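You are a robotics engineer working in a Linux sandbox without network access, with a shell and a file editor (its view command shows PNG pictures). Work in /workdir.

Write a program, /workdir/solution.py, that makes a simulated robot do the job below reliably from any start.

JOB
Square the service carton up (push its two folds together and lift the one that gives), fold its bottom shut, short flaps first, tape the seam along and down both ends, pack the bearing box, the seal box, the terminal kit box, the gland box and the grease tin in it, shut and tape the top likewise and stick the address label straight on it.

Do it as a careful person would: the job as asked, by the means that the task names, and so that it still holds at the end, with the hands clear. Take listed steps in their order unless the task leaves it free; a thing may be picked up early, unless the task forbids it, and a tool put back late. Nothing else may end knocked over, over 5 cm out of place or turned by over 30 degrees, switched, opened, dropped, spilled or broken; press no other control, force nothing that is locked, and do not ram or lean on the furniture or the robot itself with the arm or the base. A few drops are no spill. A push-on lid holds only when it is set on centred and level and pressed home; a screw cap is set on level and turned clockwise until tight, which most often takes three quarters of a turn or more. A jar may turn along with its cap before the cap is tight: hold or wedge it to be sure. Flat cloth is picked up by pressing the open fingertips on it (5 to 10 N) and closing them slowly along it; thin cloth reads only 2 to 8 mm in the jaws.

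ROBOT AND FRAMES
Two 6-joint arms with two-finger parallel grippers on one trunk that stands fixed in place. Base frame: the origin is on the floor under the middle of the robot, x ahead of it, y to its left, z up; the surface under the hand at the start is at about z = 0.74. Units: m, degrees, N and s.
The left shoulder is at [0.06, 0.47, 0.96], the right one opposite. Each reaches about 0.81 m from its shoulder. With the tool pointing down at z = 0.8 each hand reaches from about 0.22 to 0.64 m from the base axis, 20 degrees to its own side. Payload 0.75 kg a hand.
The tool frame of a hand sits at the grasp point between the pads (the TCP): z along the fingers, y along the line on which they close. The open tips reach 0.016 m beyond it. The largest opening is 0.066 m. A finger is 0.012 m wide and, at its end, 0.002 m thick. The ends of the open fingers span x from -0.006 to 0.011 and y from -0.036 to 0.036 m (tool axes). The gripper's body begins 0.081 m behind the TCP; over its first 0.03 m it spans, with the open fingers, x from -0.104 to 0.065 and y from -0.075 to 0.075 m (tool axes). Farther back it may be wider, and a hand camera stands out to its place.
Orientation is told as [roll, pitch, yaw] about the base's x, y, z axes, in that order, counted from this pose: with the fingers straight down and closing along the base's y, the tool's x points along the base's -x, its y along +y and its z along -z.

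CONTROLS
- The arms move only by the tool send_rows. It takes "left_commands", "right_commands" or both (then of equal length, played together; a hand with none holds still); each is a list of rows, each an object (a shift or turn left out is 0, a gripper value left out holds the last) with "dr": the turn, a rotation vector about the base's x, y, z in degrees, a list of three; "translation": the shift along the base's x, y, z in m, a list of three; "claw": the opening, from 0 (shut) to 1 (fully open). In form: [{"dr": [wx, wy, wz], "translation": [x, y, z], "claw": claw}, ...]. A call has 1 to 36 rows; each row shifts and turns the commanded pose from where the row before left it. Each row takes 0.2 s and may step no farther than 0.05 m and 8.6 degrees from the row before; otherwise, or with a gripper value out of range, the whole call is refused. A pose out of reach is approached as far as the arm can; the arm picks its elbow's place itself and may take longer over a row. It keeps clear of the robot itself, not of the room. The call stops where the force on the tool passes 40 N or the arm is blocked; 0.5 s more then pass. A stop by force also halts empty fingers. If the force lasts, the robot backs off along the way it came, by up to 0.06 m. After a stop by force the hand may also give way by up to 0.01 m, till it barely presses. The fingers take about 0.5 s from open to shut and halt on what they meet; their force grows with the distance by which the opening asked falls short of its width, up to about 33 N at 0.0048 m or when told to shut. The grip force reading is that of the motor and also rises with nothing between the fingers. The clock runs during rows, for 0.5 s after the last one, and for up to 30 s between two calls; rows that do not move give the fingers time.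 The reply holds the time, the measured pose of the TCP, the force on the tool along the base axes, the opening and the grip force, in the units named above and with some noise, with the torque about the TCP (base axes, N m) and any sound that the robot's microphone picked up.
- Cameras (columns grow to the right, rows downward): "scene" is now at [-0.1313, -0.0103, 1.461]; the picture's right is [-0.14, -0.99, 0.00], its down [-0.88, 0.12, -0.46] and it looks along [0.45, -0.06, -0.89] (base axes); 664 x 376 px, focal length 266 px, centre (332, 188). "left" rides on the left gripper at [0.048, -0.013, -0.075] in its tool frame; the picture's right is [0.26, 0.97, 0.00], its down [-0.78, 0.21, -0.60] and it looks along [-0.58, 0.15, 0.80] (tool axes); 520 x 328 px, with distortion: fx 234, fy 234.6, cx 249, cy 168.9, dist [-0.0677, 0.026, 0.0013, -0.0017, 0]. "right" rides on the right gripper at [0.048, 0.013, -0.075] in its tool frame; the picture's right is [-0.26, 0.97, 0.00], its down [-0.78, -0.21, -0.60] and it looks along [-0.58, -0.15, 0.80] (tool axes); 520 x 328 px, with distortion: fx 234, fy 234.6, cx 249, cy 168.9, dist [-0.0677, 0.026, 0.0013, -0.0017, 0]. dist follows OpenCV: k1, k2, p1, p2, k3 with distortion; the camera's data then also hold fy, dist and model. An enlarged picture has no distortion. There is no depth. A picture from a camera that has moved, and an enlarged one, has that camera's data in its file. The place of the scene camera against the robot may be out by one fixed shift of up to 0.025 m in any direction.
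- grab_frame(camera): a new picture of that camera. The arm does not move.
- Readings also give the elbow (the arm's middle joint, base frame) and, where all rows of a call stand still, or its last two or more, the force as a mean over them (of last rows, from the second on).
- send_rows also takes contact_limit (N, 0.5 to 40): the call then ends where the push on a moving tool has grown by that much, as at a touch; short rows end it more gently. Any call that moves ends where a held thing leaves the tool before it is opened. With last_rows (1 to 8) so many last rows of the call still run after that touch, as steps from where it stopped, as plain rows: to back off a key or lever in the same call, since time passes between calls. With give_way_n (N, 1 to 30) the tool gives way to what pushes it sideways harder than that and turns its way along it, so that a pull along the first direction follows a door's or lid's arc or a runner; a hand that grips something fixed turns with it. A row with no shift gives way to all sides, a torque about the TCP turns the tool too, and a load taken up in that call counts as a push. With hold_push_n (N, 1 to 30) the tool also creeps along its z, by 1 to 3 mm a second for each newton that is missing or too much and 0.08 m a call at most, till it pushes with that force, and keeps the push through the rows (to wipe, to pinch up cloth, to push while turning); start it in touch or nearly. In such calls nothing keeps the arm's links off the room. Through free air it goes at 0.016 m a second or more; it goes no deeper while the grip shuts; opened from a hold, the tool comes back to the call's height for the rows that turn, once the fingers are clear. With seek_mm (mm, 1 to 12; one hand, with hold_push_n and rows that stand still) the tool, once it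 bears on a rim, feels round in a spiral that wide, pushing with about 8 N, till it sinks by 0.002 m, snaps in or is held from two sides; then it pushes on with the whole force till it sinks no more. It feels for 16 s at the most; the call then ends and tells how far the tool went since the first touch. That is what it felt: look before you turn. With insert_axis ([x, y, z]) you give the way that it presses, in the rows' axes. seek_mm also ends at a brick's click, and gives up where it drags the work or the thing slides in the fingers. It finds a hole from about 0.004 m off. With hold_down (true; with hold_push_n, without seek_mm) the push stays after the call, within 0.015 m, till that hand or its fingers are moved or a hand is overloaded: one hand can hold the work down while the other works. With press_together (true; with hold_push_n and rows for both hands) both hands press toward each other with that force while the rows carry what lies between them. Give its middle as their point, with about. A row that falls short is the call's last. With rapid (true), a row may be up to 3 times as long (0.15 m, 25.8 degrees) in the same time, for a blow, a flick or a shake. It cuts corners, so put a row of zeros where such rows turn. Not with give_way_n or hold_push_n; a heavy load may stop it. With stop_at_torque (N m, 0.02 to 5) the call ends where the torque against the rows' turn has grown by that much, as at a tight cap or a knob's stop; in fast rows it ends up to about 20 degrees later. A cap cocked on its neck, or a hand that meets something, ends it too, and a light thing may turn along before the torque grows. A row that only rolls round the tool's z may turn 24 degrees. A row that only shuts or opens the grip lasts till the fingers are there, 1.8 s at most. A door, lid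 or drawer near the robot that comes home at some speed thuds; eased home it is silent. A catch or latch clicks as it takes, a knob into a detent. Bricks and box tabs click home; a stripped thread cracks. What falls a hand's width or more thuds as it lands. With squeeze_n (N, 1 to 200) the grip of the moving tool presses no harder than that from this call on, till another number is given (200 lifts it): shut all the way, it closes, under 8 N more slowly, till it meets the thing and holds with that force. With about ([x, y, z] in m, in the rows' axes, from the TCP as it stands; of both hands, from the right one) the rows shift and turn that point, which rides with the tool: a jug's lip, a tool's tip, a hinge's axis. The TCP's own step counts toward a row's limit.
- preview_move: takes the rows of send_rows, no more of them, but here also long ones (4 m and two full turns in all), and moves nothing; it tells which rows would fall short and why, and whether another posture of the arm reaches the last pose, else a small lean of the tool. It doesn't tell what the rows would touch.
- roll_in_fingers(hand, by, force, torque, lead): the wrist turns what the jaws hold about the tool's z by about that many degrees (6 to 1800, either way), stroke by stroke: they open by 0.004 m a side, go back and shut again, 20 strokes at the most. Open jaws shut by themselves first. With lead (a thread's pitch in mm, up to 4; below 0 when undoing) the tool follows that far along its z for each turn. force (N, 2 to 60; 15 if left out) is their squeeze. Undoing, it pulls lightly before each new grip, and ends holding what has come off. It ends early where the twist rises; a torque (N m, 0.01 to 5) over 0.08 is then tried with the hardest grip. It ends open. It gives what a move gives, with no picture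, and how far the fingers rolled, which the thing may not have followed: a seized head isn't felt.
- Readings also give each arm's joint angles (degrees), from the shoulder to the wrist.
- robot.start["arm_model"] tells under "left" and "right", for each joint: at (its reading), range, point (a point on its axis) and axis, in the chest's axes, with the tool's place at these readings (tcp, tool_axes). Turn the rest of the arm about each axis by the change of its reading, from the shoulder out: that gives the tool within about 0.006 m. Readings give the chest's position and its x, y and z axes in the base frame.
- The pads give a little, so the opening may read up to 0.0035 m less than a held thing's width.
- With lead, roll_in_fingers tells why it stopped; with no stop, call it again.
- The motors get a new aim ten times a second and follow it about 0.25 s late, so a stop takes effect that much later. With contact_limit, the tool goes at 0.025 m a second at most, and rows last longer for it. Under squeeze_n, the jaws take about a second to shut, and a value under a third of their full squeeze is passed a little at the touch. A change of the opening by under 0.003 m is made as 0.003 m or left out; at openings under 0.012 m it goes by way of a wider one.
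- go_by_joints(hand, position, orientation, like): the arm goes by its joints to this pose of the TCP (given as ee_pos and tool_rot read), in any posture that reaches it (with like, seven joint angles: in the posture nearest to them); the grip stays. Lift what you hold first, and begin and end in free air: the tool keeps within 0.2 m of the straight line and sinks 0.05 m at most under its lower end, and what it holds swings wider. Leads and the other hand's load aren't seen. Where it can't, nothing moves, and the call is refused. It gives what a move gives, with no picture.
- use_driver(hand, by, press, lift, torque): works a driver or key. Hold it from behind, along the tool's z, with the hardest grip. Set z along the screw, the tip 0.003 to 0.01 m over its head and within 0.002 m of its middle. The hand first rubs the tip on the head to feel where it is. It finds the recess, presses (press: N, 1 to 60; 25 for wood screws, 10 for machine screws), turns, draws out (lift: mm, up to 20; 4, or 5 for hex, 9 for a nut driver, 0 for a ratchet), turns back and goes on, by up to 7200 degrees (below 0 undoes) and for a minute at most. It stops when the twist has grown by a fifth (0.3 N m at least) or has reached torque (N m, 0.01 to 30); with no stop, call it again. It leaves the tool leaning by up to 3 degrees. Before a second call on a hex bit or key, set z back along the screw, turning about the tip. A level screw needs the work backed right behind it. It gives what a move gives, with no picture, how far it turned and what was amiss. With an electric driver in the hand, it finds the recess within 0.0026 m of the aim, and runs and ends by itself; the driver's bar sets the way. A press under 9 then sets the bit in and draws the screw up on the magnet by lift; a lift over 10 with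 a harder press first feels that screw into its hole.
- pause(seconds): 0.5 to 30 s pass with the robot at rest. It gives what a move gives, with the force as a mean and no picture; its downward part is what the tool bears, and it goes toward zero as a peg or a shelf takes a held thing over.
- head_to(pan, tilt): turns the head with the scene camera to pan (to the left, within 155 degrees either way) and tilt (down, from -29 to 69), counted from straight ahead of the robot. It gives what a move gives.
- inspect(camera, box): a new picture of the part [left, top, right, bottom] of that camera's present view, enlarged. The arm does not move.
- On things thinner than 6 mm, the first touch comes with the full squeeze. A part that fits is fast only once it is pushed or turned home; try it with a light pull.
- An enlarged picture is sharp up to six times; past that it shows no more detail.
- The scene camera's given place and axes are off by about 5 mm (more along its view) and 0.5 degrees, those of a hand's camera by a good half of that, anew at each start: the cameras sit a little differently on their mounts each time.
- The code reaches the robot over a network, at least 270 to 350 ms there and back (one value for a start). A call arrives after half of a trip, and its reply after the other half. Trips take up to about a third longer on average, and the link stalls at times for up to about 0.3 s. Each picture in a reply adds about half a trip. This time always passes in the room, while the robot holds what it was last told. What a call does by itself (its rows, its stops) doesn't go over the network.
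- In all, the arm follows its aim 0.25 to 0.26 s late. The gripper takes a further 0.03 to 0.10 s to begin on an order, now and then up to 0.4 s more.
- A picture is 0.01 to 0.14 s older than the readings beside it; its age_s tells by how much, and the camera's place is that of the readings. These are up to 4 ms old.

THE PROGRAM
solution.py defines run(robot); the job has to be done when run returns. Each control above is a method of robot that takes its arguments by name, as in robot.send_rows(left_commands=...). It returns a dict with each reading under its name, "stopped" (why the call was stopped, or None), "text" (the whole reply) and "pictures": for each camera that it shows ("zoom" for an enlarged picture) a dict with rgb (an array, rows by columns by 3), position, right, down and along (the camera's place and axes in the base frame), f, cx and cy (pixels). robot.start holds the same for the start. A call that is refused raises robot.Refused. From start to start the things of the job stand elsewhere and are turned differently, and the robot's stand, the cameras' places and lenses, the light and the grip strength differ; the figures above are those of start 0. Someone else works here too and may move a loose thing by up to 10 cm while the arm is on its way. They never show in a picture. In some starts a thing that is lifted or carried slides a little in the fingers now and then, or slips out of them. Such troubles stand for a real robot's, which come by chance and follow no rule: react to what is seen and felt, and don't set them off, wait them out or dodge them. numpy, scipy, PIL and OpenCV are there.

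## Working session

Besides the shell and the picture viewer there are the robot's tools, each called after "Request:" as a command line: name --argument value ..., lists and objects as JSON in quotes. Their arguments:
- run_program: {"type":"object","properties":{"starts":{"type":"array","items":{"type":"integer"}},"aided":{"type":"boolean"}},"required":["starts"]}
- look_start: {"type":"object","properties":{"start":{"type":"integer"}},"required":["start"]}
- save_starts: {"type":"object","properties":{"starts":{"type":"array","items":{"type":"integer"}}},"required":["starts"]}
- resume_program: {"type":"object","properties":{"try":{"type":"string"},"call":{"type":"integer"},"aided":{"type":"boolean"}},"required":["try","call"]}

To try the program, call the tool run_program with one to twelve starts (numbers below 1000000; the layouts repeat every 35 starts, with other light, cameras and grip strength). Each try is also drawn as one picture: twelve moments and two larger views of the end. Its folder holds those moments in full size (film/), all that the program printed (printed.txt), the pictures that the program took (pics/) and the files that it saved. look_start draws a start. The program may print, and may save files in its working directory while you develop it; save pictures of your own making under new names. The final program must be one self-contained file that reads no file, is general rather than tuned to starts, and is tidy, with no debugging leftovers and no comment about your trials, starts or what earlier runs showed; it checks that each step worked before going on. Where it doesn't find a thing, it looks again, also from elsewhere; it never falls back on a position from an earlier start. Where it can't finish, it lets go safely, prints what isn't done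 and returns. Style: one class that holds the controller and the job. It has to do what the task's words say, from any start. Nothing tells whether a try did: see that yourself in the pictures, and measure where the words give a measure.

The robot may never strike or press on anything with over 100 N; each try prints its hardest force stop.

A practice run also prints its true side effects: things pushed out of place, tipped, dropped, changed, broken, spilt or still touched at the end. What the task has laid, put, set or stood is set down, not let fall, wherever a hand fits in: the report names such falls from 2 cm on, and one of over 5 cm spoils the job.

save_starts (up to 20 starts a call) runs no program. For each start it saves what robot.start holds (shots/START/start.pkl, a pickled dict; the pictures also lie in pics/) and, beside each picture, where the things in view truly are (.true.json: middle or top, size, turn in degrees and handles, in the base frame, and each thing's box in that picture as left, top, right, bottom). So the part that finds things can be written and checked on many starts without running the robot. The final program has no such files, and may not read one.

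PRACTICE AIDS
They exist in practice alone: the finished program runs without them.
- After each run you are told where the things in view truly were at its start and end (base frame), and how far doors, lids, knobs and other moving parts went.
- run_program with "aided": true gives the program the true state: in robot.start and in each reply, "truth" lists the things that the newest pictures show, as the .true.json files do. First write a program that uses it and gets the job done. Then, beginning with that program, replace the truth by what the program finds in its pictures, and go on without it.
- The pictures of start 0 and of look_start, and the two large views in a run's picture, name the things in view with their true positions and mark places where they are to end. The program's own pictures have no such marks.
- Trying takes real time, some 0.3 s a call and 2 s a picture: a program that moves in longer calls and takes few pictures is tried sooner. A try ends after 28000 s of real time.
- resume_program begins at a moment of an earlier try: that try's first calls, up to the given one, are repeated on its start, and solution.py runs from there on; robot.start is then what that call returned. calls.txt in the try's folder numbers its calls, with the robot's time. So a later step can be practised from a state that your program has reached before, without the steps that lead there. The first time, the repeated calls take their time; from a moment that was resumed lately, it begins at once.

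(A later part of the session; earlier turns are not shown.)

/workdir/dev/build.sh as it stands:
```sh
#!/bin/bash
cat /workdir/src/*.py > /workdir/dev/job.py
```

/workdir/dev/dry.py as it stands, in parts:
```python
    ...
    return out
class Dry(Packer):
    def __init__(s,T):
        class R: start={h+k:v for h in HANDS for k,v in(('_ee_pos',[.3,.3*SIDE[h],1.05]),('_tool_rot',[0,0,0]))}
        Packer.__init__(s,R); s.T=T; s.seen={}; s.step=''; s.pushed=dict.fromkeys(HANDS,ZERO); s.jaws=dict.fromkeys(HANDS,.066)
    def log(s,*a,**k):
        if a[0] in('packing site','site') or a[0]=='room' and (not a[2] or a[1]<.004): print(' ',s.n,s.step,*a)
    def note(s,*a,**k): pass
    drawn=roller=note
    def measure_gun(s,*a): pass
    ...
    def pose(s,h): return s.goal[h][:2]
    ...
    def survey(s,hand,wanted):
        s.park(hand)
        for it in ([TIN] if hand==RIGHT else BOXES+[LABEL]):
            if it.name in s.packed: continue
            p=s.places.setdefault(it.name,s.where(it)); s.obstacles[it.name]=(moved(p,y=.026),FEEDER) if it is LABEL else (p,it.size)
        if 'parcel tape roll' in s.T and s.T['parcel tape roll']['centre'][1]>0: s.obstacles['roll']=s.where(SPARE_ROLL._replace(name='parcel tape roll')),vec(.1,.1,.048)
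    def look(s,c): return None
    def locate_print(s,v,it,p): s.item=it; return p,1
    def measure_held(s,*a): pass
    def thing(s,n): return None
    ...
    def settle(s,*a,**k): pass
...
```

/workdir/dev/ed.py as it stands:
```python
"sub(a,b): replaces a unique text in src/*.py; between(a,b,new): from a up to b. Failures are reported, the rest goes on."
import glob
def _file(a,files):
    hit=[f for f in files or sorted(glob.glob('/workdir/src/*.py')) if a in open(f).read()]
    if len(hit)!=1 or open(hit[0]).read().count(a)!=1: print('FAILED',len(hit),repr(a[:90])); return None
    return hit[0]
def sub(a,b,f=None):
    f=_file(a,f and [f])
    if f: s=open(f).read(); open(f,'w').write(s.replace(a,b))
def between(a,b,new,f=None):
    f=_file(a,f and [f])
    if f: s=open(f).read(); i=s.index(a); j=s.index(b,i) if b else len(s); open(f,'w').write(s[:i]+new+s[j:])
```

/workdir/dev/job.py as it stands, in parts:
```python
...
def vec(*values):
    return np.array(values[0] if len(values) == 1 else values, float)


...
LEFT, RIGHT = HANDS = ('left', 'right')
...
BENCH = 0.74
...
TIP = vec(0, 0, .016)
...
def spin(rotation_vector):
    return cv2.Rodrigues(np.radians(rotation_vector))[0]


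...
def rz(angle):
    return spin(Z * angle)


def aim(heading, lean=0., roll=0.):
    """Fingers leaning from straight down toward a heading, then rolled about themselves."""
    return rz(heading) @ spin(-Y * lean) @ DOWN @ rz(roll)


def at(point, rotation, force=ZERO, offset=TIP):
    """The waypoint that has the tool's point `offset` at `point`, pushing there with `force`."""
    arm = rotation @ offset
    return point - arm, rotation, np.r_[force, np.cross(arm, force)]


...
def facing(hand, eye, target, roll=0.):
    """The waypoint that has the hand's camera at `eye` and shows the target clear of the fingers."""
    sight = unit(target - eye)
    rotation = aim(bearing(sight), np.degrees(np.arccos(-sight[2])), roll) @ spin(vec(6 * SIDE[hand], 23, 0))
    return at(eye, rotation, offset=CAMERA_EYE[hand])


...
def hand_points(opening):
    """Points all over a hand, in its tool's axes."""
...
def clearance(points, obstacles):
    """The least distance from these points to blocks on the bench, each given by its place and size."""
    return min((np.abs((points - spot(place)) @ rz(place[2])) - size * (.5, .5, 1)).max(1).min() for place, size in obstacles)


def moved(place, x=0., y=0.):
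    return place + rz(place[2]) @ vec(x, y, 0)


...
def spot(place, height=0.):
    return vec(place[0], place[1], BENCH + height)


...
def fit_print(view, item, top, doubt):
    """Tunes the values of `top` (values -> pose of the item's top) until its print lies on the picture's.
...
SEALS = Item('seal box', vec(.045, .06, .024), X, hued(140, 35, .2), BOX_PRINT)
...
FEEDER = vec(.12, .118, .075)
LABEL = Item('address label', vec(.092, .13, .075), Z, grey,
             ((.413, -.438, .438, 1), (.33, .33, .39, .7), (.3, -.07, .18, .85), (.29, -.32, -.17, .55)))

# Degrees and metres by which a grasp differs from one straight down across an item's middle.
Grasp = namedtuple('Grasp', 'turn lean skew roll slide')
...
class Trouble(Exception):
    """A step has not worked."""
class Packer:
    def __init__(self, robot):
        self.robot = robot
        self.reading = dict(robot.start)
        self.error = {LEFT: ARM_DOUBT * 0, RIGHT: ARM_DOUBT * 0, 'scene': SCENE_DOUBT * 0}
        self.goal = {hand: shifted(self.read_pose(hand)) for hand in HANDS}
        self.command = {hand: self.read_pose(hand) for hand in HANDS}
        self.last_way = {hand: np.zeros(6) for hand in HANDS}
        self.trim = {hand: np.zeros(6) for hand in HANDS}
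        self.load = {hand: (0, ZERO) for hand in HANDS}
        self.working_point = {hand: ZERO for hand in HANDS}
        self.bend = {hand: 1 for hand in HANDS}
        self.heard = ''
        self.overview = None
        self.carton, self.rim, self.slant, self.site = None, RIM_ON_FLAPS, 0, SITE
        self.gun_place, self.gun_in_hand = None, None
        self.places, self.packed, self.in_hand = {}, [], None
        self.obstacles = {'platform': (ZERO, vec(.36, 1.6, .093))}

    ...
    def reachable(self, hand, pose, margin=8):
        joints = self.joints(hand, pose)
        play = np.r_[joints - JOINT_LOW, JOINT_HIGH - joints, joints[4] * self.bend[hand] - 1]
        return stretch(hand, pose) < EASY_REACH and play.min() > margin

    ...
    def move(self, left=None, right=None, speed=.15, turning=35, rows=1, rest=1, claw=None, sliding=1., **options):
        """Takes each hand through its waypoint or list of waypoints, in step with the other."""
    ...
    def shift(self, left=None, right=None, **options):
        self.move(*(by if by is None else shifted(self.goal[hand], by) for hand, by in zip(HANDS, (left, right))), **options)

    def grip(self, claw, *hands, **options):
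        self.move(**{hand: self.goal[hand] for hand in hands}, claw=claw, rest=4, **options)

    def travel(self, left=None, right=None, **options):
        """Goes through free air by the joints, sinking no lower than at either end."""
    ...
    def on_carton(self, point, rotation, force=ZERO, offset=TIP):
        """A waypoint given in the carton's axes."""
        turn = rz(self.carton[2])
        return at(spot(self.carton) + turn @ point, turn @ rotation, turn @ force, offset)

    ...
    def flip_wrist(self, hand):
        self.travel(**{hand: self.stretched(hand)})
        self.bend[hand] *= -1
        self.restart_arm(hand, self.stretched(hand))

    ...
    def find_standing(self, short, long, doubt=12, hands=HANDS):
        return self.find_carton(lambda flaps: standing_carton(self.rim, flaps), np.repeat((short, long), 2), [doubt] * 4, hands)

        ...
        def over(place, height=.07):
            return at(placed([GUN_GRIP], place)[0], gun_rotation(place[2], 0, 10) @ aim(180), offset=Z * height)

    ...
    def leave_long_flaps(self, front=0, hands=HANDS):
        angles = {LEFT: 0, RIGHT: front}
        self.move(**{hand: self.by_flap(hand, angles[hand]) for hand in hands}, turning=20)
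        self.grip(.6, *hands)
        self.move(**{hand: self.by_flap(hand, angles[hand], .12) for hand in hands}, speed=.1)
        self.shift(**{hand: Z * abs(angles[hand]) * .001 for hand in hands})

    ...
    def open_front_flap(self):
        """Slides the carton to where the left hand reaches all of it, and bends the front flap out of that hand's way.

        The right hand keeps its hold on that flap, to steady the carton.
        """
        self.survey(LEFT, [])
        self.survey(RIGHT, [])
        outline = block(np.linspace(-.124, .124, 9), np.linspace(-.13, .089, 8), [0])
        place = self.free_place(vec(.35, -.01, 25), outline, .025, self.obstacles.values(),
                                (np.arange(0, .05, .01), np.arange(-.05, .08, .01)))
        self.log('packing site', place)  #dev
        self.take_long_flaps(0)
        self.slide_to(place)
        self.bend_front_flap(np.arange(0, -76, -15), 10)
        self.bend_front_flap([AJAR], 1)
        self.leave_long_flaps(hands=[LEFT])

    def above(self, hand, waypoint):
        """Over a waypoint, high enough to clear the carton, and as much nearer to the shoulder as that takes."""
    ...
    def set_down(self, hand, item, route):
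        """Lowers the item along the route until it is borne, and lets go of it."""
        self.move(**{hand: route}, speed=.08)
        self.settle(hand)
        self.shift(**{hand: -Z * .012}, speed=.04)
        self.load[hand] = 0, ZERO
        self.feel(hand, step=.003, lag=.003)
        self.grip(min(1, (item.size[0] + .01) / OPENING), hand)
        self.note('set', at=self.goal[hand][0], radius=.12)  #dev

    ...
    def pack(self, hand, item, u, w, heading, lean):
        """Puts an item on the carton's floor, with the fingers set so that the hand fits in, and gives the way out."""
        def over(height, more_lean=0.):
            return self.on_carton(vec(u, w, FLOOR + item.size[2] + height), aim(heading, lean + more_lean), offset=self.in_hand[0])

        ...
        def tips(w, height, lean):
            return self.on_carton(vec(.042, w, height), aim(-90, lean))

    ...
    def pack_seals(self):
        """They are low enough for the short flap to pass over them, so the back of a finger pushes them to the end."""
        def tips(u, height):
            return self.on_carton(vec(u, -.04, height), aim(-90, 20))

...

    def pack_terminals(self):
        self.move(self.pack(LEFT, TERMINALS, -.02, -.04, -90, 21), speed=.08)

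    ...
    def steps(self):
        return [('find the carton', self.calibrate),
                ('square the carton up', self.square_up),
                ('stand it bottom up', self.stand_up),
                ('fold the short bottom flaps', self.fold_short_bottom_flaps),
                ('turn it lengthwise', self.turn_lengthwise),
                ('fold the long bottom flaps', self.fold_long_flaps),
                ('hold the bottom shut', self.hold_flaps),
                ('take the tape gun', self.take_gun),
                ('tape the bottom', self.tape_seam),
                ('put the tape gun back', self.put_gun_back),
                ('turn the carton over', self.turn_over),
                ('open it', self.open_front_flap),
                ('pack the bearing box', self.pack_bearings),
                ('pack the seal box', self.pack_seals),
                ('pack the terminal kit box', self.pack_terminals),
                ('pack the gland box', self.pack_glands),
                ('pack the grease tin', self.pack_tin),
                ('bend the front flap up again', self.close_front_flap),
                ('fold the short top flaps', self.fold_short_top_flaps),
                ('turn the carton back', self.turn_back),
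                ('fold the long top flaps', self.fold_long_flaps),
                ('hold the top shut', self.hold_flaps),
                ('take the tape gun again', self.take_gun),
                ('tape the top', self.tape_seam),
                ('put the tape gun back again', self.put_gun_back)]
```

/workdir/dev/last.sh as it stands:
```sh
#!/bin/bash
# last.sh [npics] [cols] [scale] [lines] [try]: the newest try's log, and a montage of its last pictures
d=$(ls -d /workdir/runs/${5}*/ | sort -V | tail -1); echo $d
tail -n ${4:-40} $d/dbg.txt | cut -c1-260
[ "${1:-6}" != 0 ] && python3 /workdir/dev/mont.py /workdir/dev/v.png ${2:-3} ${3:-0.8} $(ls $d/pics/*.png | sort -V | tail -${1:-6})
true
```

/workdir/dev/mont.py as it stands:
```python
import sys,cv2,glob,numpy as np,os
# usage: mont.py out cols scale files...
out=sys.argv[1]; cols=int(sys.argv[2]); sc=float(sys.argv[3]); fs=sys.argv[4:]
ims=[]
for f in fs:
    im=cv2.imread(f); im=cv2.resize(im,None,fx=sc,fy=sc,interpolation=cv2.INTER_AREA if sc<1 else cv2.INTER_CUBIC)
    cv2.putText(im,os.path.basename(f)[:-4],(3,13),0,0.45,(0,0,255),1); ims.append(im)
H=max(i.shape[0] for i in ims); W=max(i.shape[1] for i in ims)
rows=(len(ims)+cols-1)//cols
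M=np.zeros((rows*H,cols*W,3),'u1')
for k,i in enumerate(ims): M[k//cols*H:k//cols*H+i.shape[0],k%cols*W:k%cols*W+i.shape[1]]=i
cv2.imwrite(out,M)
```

```bash
cd /workdir
cat > src/70_label.py <<'E'

    def by_label(self, point, yaw, grasp):
        """The left hand's waypoint that has the label's near end between its fingertips, the label pointing along `yaw`."""
        rotation = aim(yaw, grasp.lean, grasp.roll)
        return at(point, spin(rotation[:, 1] * np.sign(rotation[2, 1]) * grasp.skew) @ rotation)

    def label_grasp(self, place):
        """The grasp that has room at the feeder and can also lay the label on the carton."""
        options, points = [(-1, None)], hand_points(.035)
        for grasp in map(Grasp._make, product([0], (70, 60, 80, 50), range(-45, 46, 15), (-90, 90), [0])):
            way = [self.by_label(spot(moved(place, y=y), FEEDER[2] + up), place[2] + 90, grasp)
                   for y, up in ((-.075, 0), (-PINCH, 0), (-.09, .08), (-.015, .12))]
            way += [self.by_label(spot(moved(self.carton, -PINCH, LABEL_W), up), self.carton[2], grasp._replace(lean=lean))
                    for up, lean in ((.2, 70), (.11, 55))]
            if all(self.reachable(LEFT, pose) for pose in way):
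                cloud = np.concatenate([pose[0] + points @ pose[1].T for pose in way[:2]])
                obstacles = [obstacle for name, obstacle in self.obstacles.items() if name != LABEL.name]
                room = min(clearance(cloud, obstacles + [(self.carton, vec(.248, .178, self.rim))]), cloud[:, 2].min() - BENCH, .015)
                options.append((room - (abs(grasp.lean - 68) + abs(grasp.skew)) / 10000 - grasp.roll / 1e5, grasp))
        self.log('label grasp', *max(options))  #dev
        if max(options)[0] < -.005:
            raise Trouble('there is no room to take the label')
        return max(options)[1]

    def take_label(self):
        """Pinches the end that overhangs the feeder, and peels the label off."""
        def pinch(y, up=0.):
            return self.by_label(spot(moved(place, y=y), FEEDER[2] + .001 + up), place[2] + 90, self.label_held)

        self.find_standing(90, 90, 3)
        self.survey(LEFT, [LABEL])
        place = self.places[LABEL.name]
        self.travel(facing(LEFT, spot(moved(place, y=-.1), .25), spot(place, FEEDER[2])), rest=3)
        place, match = self.locate_print(self.look(LEFT), LABEL, place)
        self.log('label', place, match, self.thing(LABEL.name))  #dev
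        if match < .75:
            raise Trouble('the label is not where it was')
        self.flip_wrist(LEFT)
        self.label_held = self.label_grasp(place)
        self.working_point[LEFT] = TIP
        self.travel(pinch(-.09, .08), claw=.5)
        self.move(pinch(-.075))
        self.settle(LEFT)
        self.move(pinch(-PINCH), speed=.04)
        self.settle(LEFT)
        self.grip(0, LEFT)
        self.note('pinched', self.thing(LABEL.name), at=spot(place, .08), radius=.1)  #dev
        self.move([pinch(.027 - PINCH, .063), pinch(.027 - PINCH, .12)], speed=.03)
        self.note('peeled', self.thing(LABEL.name), at=spot(place, .15), radius=.12)  #dev

    def stick_label(self):
        """The left hand lays it down from its far end, and the right one rubs it on."""
        def holding(u, up, lean):
            return self.by_label(spot(moved(self.carton, u - PINCH, w), self.rim + .002 + up), self.carton[2] + turn,
                                 self.label_held._replace(lean=lean))

        def rubbing(u, across, up=0.):
            return self.on_carton(vec(u, LABEL_W + across, self.rim + .002 + up), aim(90, 25, 90), -Z * 5 * (up == 0))

        def rub(*us):
            self.move(right=[rubbing(u, side * .032 * (-1) ** i) for i, u in enumerate(us) for side in (0, 1, -1, 0)], speed=.04)

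        w, turn = LABEL_W, 0
        middle = spot(moved(self.carton, 0, w), self.rim + .06)
        self.travel(holding(.014, .085, 70), facing(RIGHT, middle + rz(self.carton[2]) @ vec(.03, -.13, .14), middle), rest=3)
        self.settle(LEFT)
        view, (point, rotation) = self.look(RIGHT), self.pose(LEFT)

        def hanging(values):
            axes = rz(self.carton[2]) @ spin(Y * (40 + values[3])) @ spin(vec(values[4], 0, 0)) @ rz(values[5] - 90)
            return point + rotation @ TIP + values[:3] + axes @ Y * PINCH, axes

        values, match = fit_print(view, LABEL, hanging, vec(.004, .004, .004, 8, 4, 4))
        self.log('hanging', values, match, self.thing(LABEL.name), hanging(values)[0])  #dev
        self.move([holding(.014, .05, 70), holding(.004, .025, 62), holding(0, .006, 55)], speed=.025)
        self.settle(LEFT)
        self.note('laid', self.thing(LABEL.name), radius=.12)  #dev
        self.look(RIGHT)  #dev
        self.travel(right=rubbing(.05, 0, .04), claw=0)
        self.move(right=rubbing(.05, 0, .008))
        self.settle(RIGHT)
        rub(.05, .039, .028)
        self.note('rubbed', self.thing(LABEL.name), radius=.12)  #dev
        self.grip(.2, LEFT)
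        self.note('opened', self.thing(LABEL.name), radius=.12)  #dev
        self.move([holding(-.03, .008, 55), holding(-.06, .03, 55)], speed=.02)
        self.note('left', self.thing(LABEL.name), radius=.12)  #dev
        self.move(holding(-.06, .1, 55))
        self.flip_wrist(LEFT)
        rub(*np.arange(.017, -.052, -.0112))
        self.shift(right=Z * .06)
        self.find_standing(90, 90, 3)
        place, match = self.locate_print(self.look(RIGHT), LABEL._replace(size=LABEL.size * (1, 1, 0) + Z * (self.rim + .002)),
                                         moved(self.carton, 0, LABEL_W) - Z * 90)
        self.note('stuck', place, match, self.thing(LABEL.name), radius=.12)  #dev
E
PYTHONPATH=dev python3 - <<'E'
from ed import *
sub("""((.413, -.438, .438, 1), (.33, .33, .39, .7), (.3, -.07, .18, .85), (.29, -.32, -.17, .55)))
""","""((.413, -.438, .438, 1), (.33, .33, .39, .7), (.3, -.07, .18, .85), (.29, -.32, -.17, .55)))
PINCH, LABEL_W = .045, -.043                        # from the label's middle to the fingertips; from the seam to it
""")
sub("""('put the tape gun back again', self.put_gun_back)]""","""('put the tape gun back again', self.put_gun_back),
                ('take the label', self.take_label),
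                ('stick the label on', self.stick_label)]""")
sub("self.places, self.packed, self.in_hand = {}, [], None","self.places, self.packed, self.in_hand, self.label_held = {}, [], None, None")
sub("""    def measure_held(s,*a): pass""","""    def measure_held(s,*a): pass""",f='dev/dry.py')
sub("""    def log(s,*a,**k):
        if a[0] in('packing site','site')""","""    def log(s,*a,**k):
        if a[0] in('packing site','site','label grasp')""",f='dev/dry.py')
sub("class Dry(Packer):","import job\njob.fit_print=lambda *a:(np.zeros(6),1)\nclass Dry(Packer):",f='dev/dry.py')
E
timeout 550 python3 dev/dry.py 25 2>&1 | grep -v 'packing site\|room' | cut -c1-200
```

```text
  0 take the label label grasp 0.0157 Grasp(turn=0, lean=70, skew=0, roll=-90, slide=0)
  1 take the label label grasp 0.0157 Grasp(turn=0, lean=70, skew=0, roll=-90, slide=0)
  2 take the label label grasp 0.0157 Grasp(turn=0, lean=70, skew=0, roll=-90, slide=0)
  3 take the label label grasp -0.0011127347160964204 Grasp(turn=0, lean=50, skew=-45, roll=-90, slide=0)
  4 take the label label grasp 0.0157 Grasp(turn=0, lean=70, skew=0, roll=-90, slide=0)
5 take the label a pose is out of reach [1464, 518]
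  6 take the label label grasp 0.0157 Grasp(turn=0, lean=70, skew=0, roll=-90, slide=0)
  7 take the label label grasp 0.0157 Grasp(turn=0, lean=70, skew=0, roll=-90, slide=0)
  8 take the label label grasp 0.0157 Grasp(turn=0, lean=70, skew=0, roll=-90, slide=0)
  9 take the label label grasp 0.0157 Grasp(turn=0, lean=70, skew=0, roll=-90, slide=0)
  10 take the label label grasp 0.0157 Grasp(turn=0, lean=70, skew=0, roll=-90, slide=0)
  11 take the label label grasp 0.0157 Grasp(turn=0, lean=70, skew=0, roll=-90, slide=0)
  12 take the label label grasp 0.0157 Grasp(turn=0, lean=70, skew=0, roll=-90, slide=0)
  13 take the label label grasp 0.0157 Grasp(turn=0, lean=70, skew=0, roll=-90, slide=0)
  14 take the label label grasp 0.0157 Grasp(turn=0, lean=70, skew=0, roll=-90, slide=0)
  15 take the label label grasp 0.0157 Grasp(turn=0, lean=70, skew=0, roll=-90, slide=0)
  16 take the label label grasp 0.0157 Grasp(turn=0, lean=70, skew=0, roll=-90, slide=0)
  17 take the label label grasp 0.0157 Grasp(turn=0, lean=70, skew=0, roll=-90, slide=0)
  18 take the label label grasp 0.0157 Grasp(turn=0, lean=70, skew=0, roll=-90, slide=0)
  19 take the label label grasp 0.0157 Grasp(turn=0, lean=70, skew=0, roll=-90, slide=0)
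  20 take the label label grasp 0.0157 Grasp(turn=0, lean=70, skew=0, roll=-90, slide=0)
  21 take the label label grasp 0.0157 Grasp(turn=0, lean=70, skew=0, roll=-90, slide=0)
  22 take the label label grasp 0.0157 Grasp(turn=0, lean=70, skew=0, roll=-90, slide=0)
  23 take the label label grasp 0.0157 Grasp(turn=0, lean=70, skew=0, roll=-90, slide=0)
  24 take the label label grasp 0.0157 Grasp(turn=0, lean=70, skew=0, roll=-90, slide=0)
take the label                  left   stretch 0.599 (16) margin 15 q-2 (14) x 0.70 (19)
take the label                  right  stretch 0.437 (24) margin 26 q-5 (2) x 0.42 (24)
stick the label on              left   stretch 0.493 (19) margin 20 q-5 (0) x 0.62 (19)
stick the label on              right  stretch 0.496 (19) margin 26 q-5 (0) x 0.57 (19)
```

```bash
cd /workdir && PYTHONPATH=dev python3 - <<'E'
from ed import *
sub("""        self.travel(facing(LEFT, spot(moved(place, y=-.1), .25), spot(place, FEEDER[2])), rest=3)
""","""        self.travel(facing(LEFT, spot(place + (vec(.2, .4, 0) - place) * .3, .25), spot(place, FEEDER[2])), rest=3)
""")
E
timeout 550 python3 dev/dry.py 25 5 16 19 2>&1 | grep -v 'packing site\|room' | cut -c1-200; python3 dev/go.py 090 25
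```

```text
  5 take the label label grasp 0.0157 Grasp(turn=0, lean=70, skew=0, roll=-90, slide=0)
  16 take the label label grasp 0.0157 Grasp(turn=0, lean=70, skew=0, roll=-90, slide=0)
  19 take the label label grasp 0.0157 Grasp(turn=0, lean=70, skew=0, roll=-90, slide=0)
take the label                  left   stretch 0.541 (5) margin 20 q-5 (5) x 0.68 (5)
take the label                  right  stretch 0.437 (5) margin 27 q-5 (5) x 0.42 (19)
stick the label on              left   stretch 0.493 (19) margin 20 q-5 (5) x 0.64 (5)
stick the label on              right  stretch 0.496 (19) margin 26 q-5 (5) x 0.57 (19)
(872, 'end of log')
resume 090_start21 872
```

Request:
resume_program --try "090_start21" --call 872 --aided true

```text
start 21: the program crashed; ended at 1703 s after 20 calls; force stops 0; side effects: sp label is still touched; picture: runs/092_start21/film.png
truly, at the start (base frame, m): service carton middle [0.44, 0.035, 0.742], turned -90.0 degrees; bearing box middle [0.418, 0.226, 0.757], turned -71.0 degrees; service carton inside top [0.395, 0.035, 0.828], turned -90.0 degrees; seal box middle [0.474, 0.336, 0.752], turned 170.0 degrees; terminal kit box middle [0.316, 0.41, 0.758], turned 76.0 degrees; gland box middle [0.322, 0.205, 0.756], turned 61.0 degrees; grease tin middle [0.32, -0.32, 0.758], turned -90.0 degrees; address label middle [0.59, 0.28, 0.815], turned -90.0 degrees; service carton front bottom flap middle [0.346, 0.035, 0.742], turned to 0.0 degrees (shut 90.0, open 0.0); service carton left bottom flap middle [0.35, 0.07, 0.749], turned to 0.0 degrees (shut 90.0, open 0.0); service carton back bottom flap middle [0.346, -0.135, 0.752], turned to 0.0 degrees (shut 90.0, open 0.0); service carton left wall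 middle [0.44, 0.07, 0.749], turned to 2.0 degrees (shut 90.0, open 0.0); service carton back wall middle [0.44, -0.135, 0.752], turned to 178.0 degrees (shut 90.0, open 0.0); label feeder middle [0.616, 0.28, 0.777], turned -90.0 degrees; service carton left top flap middle [0.53, 0.07, 0.749], turned to 0.0 degrees (shut 90.0, open 0.0); service carton front top flap middle [0.534, 0.035, 0.742], turned to 0.0 degrees (shut 90.0, open 0.0)
truly, at the end (base frame, m): service carton middle [0.356, -0.137, 0.792], turned 155.0 degrees; address label middle [0.61, 0.28, 0.909], turned -89.0 degrees; label feeder middle [0.616, 0.28, 0.777], turned -90.0 degrees; parcel tape roll middle [0.49, 0.515, 0.764], turned -90.0 degrees; service carton back wall middle [0.427, 0.021, 0.792], turned to 91.2 degrees (shut 90.0, open 0.0); sealed parcel middle [0.82, 0.41, 0.795], turned -87.0 degrees; service carton front top flap middle [0.375, -0.098, 0.843], turned to 90.0 degrees (shut 90.0, open 0.0); service carton back top flap middle [0.409, -0.018, 0.843], turned to 90.3 degrees (shut 90.0, open 0.0); service carton left top flap middle [0.463, -0.092, 0.839], turned to 90.0 degrees (shut 90.0, open 0.0); service carton right top flap middle [0.321, -0.024, 0.839], turned to 90.0 degrees (shut 90.0, open 0.0); red tape gun middle [0.463, -0.397, 0.769], turned 10.0 degrees; service carton left wall middle [0.502, -0.11, 0.792], turned to 88.8 degrees (shut 90.0, open 0.0); service carton right wall middle [0.282, -0.006, 0.792], turned to 88.8 degrees (shut 90.0, open 0.0)
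truly, parts that move: service carton front bottom flap turns from 90 (shut) to 0 (open) degrees: 0 at the start, 0 to 0 on the way, 0 at the end; service carton left bottom flap turns from 90 (shut) to 0 (open) degrees: 0 at the start, 0 to 0 on the way, 0 at the end; service carton back bottom flap turns from 90 (shut) to 0 (open) degrees: 0 at the start, 0 to 0 on the way, 0 at the end; service carton left wall turns from 90 (shut) to 0 (open) degrees: 2 at the start, 2 to 88.8 on the way, 88.8 at the end; service carton back wall turns from 90 (shut) to 0 (open) degrees: 178 at the start, 91.2 to 178 on the way, 91.2 at the end; service carton left top flap turns from 90 (shut) to 0 (open) degrees: 0 at the start, 0 to 90 on the way, 90 at the end; service carton front top flap turns from 90 (shut) to 0 (open) degrees: 0 at the start, 0 to 90 on the way, 90 at the end; service carton right top flap turns from 90 (shut) to 0 (open) degrees: 90 at the start, 90 to 90 on the way, 90 at the end
Traceback (most recent call last):
  File "solution.py", line 1636, in run
    Dev.out=open('dbg.txt','w'); drive(robot,'090_start21',25,872,99)
                                 ~~~~~^^^^^^^^^^^^^^^^^^^^^^^^^^^^^^^
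  File "solution.py", line 1610, in drive
    ck[i]=pickle.dumps((R.n,{k:v for k,v in s.__dict__.items() if k!='robot'},Dev.truth))
          ~~~~~~~~~~~~^^^^^^^^^^^^^^^^^^^^^^^^^^^^^^^^^^^^^^^^^^^^^^^^^^^^^^^^^^^^^^^^^^^
_pickle.PicklingError: Can't pickle <class '<run_path>.Grasp'>: import of module '<run_path>' failed
```

```bash
cd /workdir && PYTHONPATH=dev python3 - <<'E'
from ed import *
between("    def by_label(","    def take_label","""    def by_label(self, point, yaw, lean, skew):
        \"\"\"The left hand's waypoint that has the label's near end between its fingertips, the label pointing along `yaw`.\"\"\"
        rotation = aim(yaw, lean, -90)
        return at(point, spin(rotation[:, 1] * skew) @ rotation)

    def label_grasp(self, place):
        \"\"\"The lean and skew that have room at the feeder and can also lay the label on the carton.\"\"\"
        obstacles = [obstacle for name, obstacle in self.obstacles.items() if name != LABEL.name]
        options, points = [(-1, None)], hand_points(.035)
        for lean, skew in product((70, 60, 80, 50), range(-45, 46, 15)):
            way = [self.by_label(spot(moved(place, y=y), FEEDER[2] + up), place[2] + 90, lean, skew)
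                   for y, up in ((-.075, 0), (-PINCH, 0), (-.09, .08), (-.015, .12))]
            way += [self.by_label(spot(moved(self.carton, -PINCH, LABEL_W), up), self.carton[2], laying, skew)
                    for up, laying in ((.2, 70), (.11, 55))]
            if all(self.reachable(LEFT, pose) for pose in way):
                cloud = np.concatenate([pose[0] + points @ pose[1].T for pose in way[:2]])
                room = min(clearance(cloud, obstacles + [(self.carton, vec(.248, .178, self.rim))]), cloud[:, 2].min() - BENCH, .015)
                options.append((room - (abs(lean - 68) + abs(skew)) / 10000, (lean, skew)))
        self.log('label grasp', *max(options))  #dev
        if max(options)[0] < -.005:
            raise Trouble('there is no room to take the label')
        return max(options)[1]

""")
sub("place[2] + 90, self.label_held)","place[2] + 90, lean, self.label_skew)")
sub("self.label_held = self.label_grasp(place)","lean, self.label_skew = self.label_grasp(place)")
sub("self.label_held._replace(lean=lean))","lean, self.label_skew)")
sub("self.places, self.packed, self.in_hand, self.label_held = {}, [], None, None","self.places, self.packed, self.in_hand, self.label_skew = {}, [], None, 0")
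E
python3 dev/go.py 090 25
```

```text
(872, 'end of log')
resume 090_start21 872
```

Request:
resume_program --try "090_start21" --call 872 --aided true

```text
start 21: the program ran to its end; ended at 1797 s after 56 calls; force stops 0; side effects: none; picture: runs/093_start21/film.png
truly, at the start (base frame, m): service carton middle [0.44, 0.035, 0.742], turned -90.0 degrees; bearing box middle [0.418, 0.226, 0.757], turned -71.0 degrees; service carton inside top [0.395, 0.035, 0.828], turned -90.0 degrees; seal box middle [0.474, 0.336, 0.752], turned 170.0 degrees; terminal kit box middle [0.316, 0.41, 0.758], turned 76.0 degrees; gland box middle [0.322, 0.205, 0.756], turned 61.0 degrees; grease tin middle [0.32, -0.32, 0.758], turned -90.0 degrees; address label middle [0.59, 0.28, 0.815], turned -90.0 degrees; service carton front bottom flap middle [0.346, 0.035, 0.742], turned to 0.0 degrees (shut 90.0, open 0.0); service carton left bottom flap middle [0.35, 0.07, 0.749], turned to 0.0 degrees (shut 90.0, open 0.0); service carton back bottom flap middle [0.346, -0.135, 0.752], turned to 0.0 degrees (shut 90.0, open 0.0); service carton left wall middle [0.44, 0.07, 0.749], turned to 2.0 degrees (shut 90.0, open 0.0); service carton back wall middle [0.44, -0.135, 0.752], turned to 178.0 degrees (shut 90.0, open 0.0); label feeder middle [0.616, 0.28, 0.777], turned -90.0 degrees; service carton left top flap middle [0.53, 0.07, 0.749], turned to 0.0 degrees (shut 90.0, open 0.0); service carton front top flap middle [0.534, 0.035, 0.742], turned to 0.0 degrees (shut 90.0, open 0.0)
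truly, at the end (base frame, m): service carton middle [0.392, -0.073, 0.792], turned 162.0 degrees; seal box middle [0.315, -0.007, 0.759], turned 172.0 degrees; address label middle [0.406, -0.031, 0.845], turned -108.0 degrees; service carton right top flap middle [0.343, 0.036, 0.839], turned to 89.8 degrees (shut 90.0, open 0.0); service carton back top flap middle [0.429, 0.052, 0.843], turned to 89.9 degrees (shut 90.0, open 0.0); service carton front top flap middle [0.405, -0.032, 0.843], turned to 90.0 degrees (shut 90.0, open 0.0); service carton right wall middle [0.302, 0.049, 0.792], turned to 88.8 degrees (shut 90.0, open 0.0); service carton back wall middle [0.443, 0.093, 0.792], turned to 91.2 degrees (shut 90.0, open 0.0); red tape gun middle [0.463, -0.397, 0.769], turned 10.0 degrees; service carton left top flap middle [0.492, -0.015, 0.839], turned to 89.8 degrees (shut 90.0, open 0.0)
truly, parts that move: service carton front bottom flap turns from 90 (shut) to 0 (open) degrees: 0 at the start, 0 to 0 on the way, 0 at the end; service carton left bottom flap turns from 90 (shut) to 0 (open) degrees: 0 at the start, 0 to 0 on the way, 0 at the end; service carton back bottom flap turns from 90 (shut) to 0 (open) degrees: 0 at the start, 0 to 0 on the way, 0 at the end; service carton left wall turns from 90 (shut) to 0 (open) degrees: 2 at the start, 2 to 88.8 on the way, 88.8 at the end; service carton back wall turns from 90 (shut) to 0 (open) degrees: 178 at the start, 91.2 to 178 on the way, 91.2 at the end; service carton left top flap turns from 90 (shut) to 0 (open) degrees: 0 at the start, 0 to 90 on the way, 89.8 at the end; service carton front top flap turns from 90 (shut) to 0 (open) degrees: 0 at the start, 0 to 90.1 on the way, 90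 at the end; service carton right top flap turns from 90 (shut) to 0 (open) degrees: 90 at the start, 89.8 to 90 on the way, 89.8 at the end
```

```bash
cd /workdir && dev/last.sh 12 4 0.7 20
```

```text
/workdir/runs/093_start21/
[872] STEP 25 take the label t 1660.5
[876] carton [390m -59m -24.7 90 90.2 88.6 90.5] [733m 760m 823m] | [360m -36m 750m 120 90] bb=90 bt=90 fb=90 ft=90 lb=90 lt=90 rb=90 rt=90 rw=89
[878]   seen address label 907m [589m 286m 270.7] [590m 280m 815m -90 0]
[878]   roll [483m 521m 0] 850m [450m -615m 764m -90 0]
[880] label [586m 280m 270.4] 913m [590m 280m 815m -90 0]
[882] label grasp 15m [70 0]
[890] pinched [591m 280m 821m -90 0] | lag -2 1 -6; -1 0 -0; | [360m -36m 750m 120 90] bb=90 bt=90 fb=90 ft=90 lb=90 lt=90 rb=90 rt=90 rw=89
[892] peeled [608m 279m 909m -90 35] | lag -0 1 1; -1 0 -0; | [360m -36m 750m 120 90] bb=90 bt=90 fb=90 ft=90 lb=90 lt=90 rb=90 rt=90 rw=89
[892] STEP 26 stick the label on t 1702.7
[896] hanging [3m 0m 2m -6.1 2 2.4] 702m [382m -99m 905m -114 35] [383m -99m 907m]
[900] laid [377m -98m 855m -114 1] | lag -3 2 -6; 0 -1 -0; | [360m -36m 750m 120 90] bb=90 bt=90 fb=90 ft=90 lb=90 lt=90 rb=90 rt=90 rw=89
[906] rubbed [396m -81m 851m -107 0] | lag -20 -10 -0; -2 13 2; | [360m -36m 750m 120 90] bb=90 bt=90 fb=90 ft=90 lb=90 lt=90 rb=90 rt=90 rw=89
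[908] opened [395m -79m 849m -107 0] | lag -21 -11 1; -3 11 2; | [360m -36m 750m 120 90] bb=90 bt=90 fb=90 ft=90 lb=90 lt=90 rb=90 rt=90 rw=89
[910] left [396m -76m 845m -106 0] | lag 4 -2 15; -3 9 1; | [360m -36m 750m 120 90] bb=90 bt=90 fb=90 ft=90 lb=90 lt=90 rb=90 rt=90 rw=89
[922] carton [398m -45m -17.6 90 90.1 89.5 89.6] [253m 325m 532m] | [360m -36m 750m 120 90] bb=90 bt=90 fb=90 ft=90 lb=90 lt=90 rb=90 rt=90 rw=89
[926] carton [415m 9m -17.6 89.9 90.2 88.4 89.8] [800m 817m 840m] | [360m -36m 750m 120 90] bb=90 bt=90 fb=90 ft=90 lb=90 lt=90 rb=90 rt=90 rw=89
[928] stuck [403m -33m -107.1] 919m [406m -31m 845m -108 0] | lag -1 1 -1; -2 2 2; | [360m -36m 750m 120 90] bb=90 bt=90 fb=90 ft=90 lb=90 lt=90 rb=90 rt=90 rw=89
[928] END t 1790.5
```

View /workdir/dev/v.png

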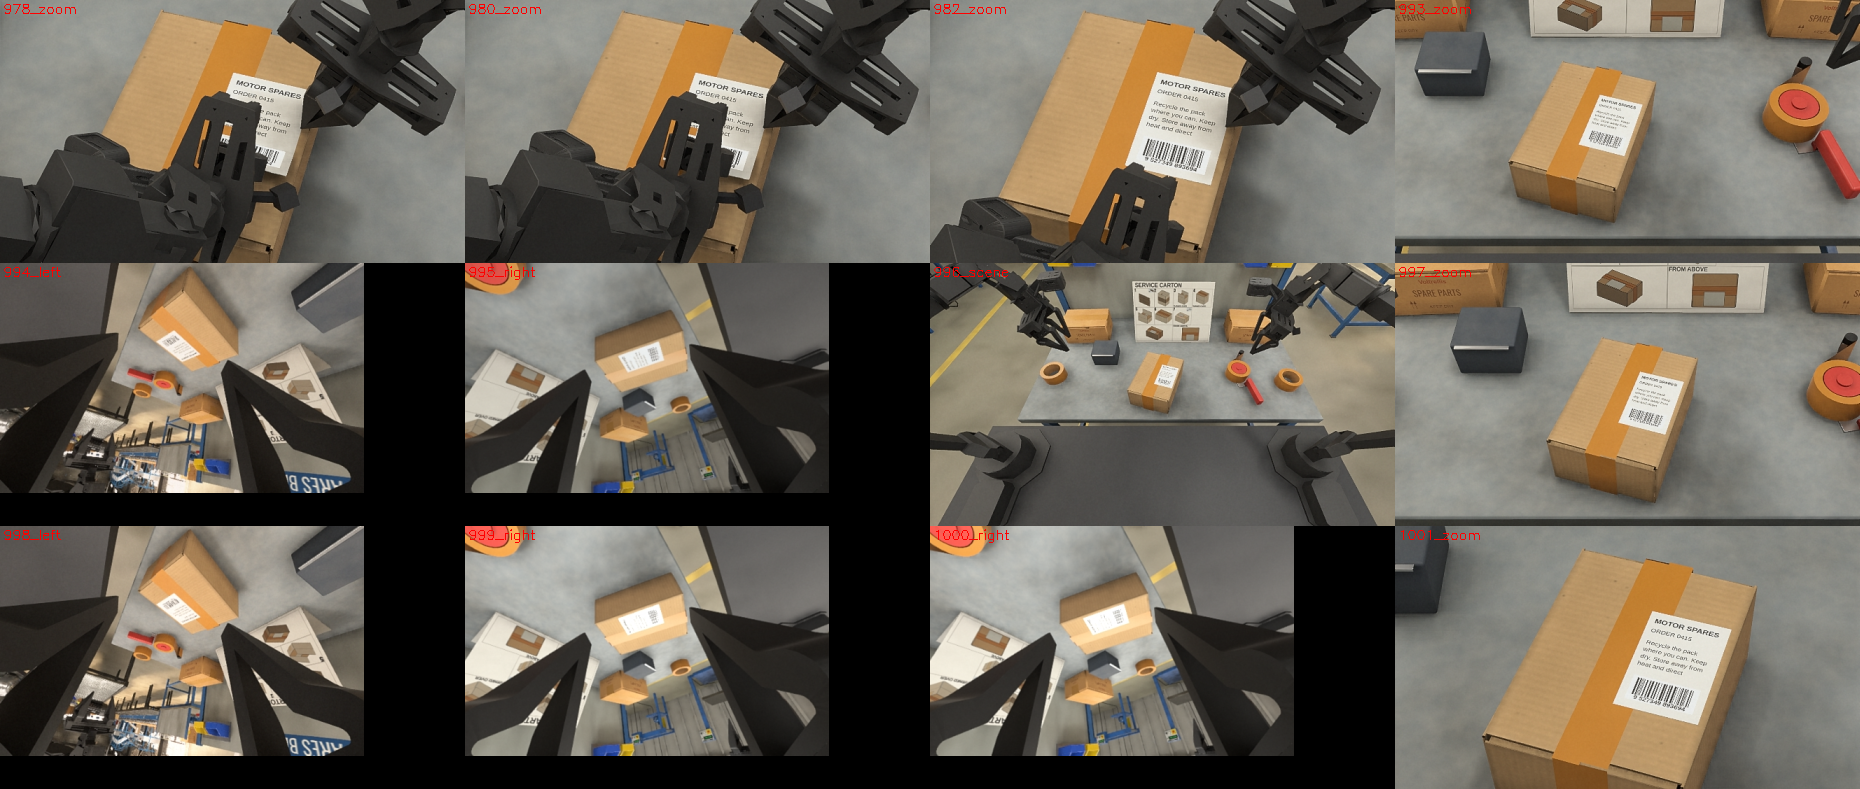

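```bash
cd /workdir
PYTHONPATH=dev python3 - <<'E'
from ed import *
between("        def rubbing(","        w, turn = LABEL_W, 0","""        def pressing(u, across, up=0.):
            return self.on_carton(vec(u, LABEL_W + across, self.rim + .002 + up), aim(90, 20, 90), -Z * 5 * (up == 0))

        def dab(*us):
            self.move(right=[pressing(u, across * (-1) ** i, up) for i, u in enumerate(us)
                             for across in (-.028, -.01, .01, .028) for up in (.012, 0, 0, .012)], speed=.04, rows=2)

""")
between("        self.move([holding(.014, .05, 70)","        self.shift(right=Z * .06)\n        self.find_standing(90, 90, 3)\n        place","""        if match < .45:
            raise Trouble('the label is not in the fingers')
        if abs(values[5]) > 4:
            turn, w = -values[5], w - values[:3] @ rz(self.carton[2]) @ Y - PINCH * np.radians(-values[5])
        self.move([holding(.014, .05, 70), holding(.004, .025, 60), holding(0, .009, 50)], speed=.025)
        self.note('laid', self.thing(LABEL.name), radius=.12)  #dev
        self.travel(right=pressing(.047, 0, .04), claw=0)
        self.move(right=pressing(.047, 0, .012))
        self.settle(RIGHT)
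        dab(.047, .028)
        self.move(right=[pressing(.028, 0, .012), pressing(.028, 0)], speed=.04, rows=2)
        self.note('rubbed', self.thing(LABEL.name), radius=.12)  #dev
        self.grip(.2, LEFT)
        self.move([holding(-.03, .011, 50), holding(-.06, .03, 50)], speed=.02)
        self.note('left', self.thing(LABEL.name), radius=.12)  #dev
        self.move(holding(-.06, .1, 50))
        self.flip_wrist(LEFT)
        self.move(right=pressing(.028, 0, .012), speed=.04)
        dab(.01, -.01, -.028, -.047)
""")
sub("for up, laying in ((.2, 70), (.11, 55))]","for up, laying in ((.2, 70), (.11, 50))]")
sub("and the right one rubs it on.","and the right one presses it on all over.")
sub("""        self.leave_long_flaps(hands=[LEFT])
""","""        self.leave_long_flaps(hands=[LEFT])
        self.settle(RIGHT)
""")
sub("""        self.shift(**{hand: -Z * .012}, speed=.04)
""","""        self.shift(**{hand: -Z * .012}, speed=.04)
        self.settle(hand, rounds=1, along=(X, Y))
""")
between("        def tips(u, height):\n            return self.on_carton(vec(u, -.04","    def pack_terminals","""        def tips(u, height, push=0.):
            return self.on_carton(vec(u, -.042, height), aim(-90, 20), -X * push)

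        way_out = self.pack(LEFT, SEALS, -.028, -.036, -90, 21)
        self.shift(left=Z * .026, speed=.06)
        self.move(tips(.036, .046), claw=1, speed=.06)
        self.settle(LEFT)
        self.move([tips(.036, .02), tips(-.03, .022, 1), tips(-.037, .022, 2)], speed=.03)
        self.note('pushed', self.thing(SEALS.name), radius=.12)  #dev
        self.move([tips(-.02, .04)] + way_out, speed=.08)

""")
E
python3 dev/go.py
```

```text
(no output)
```

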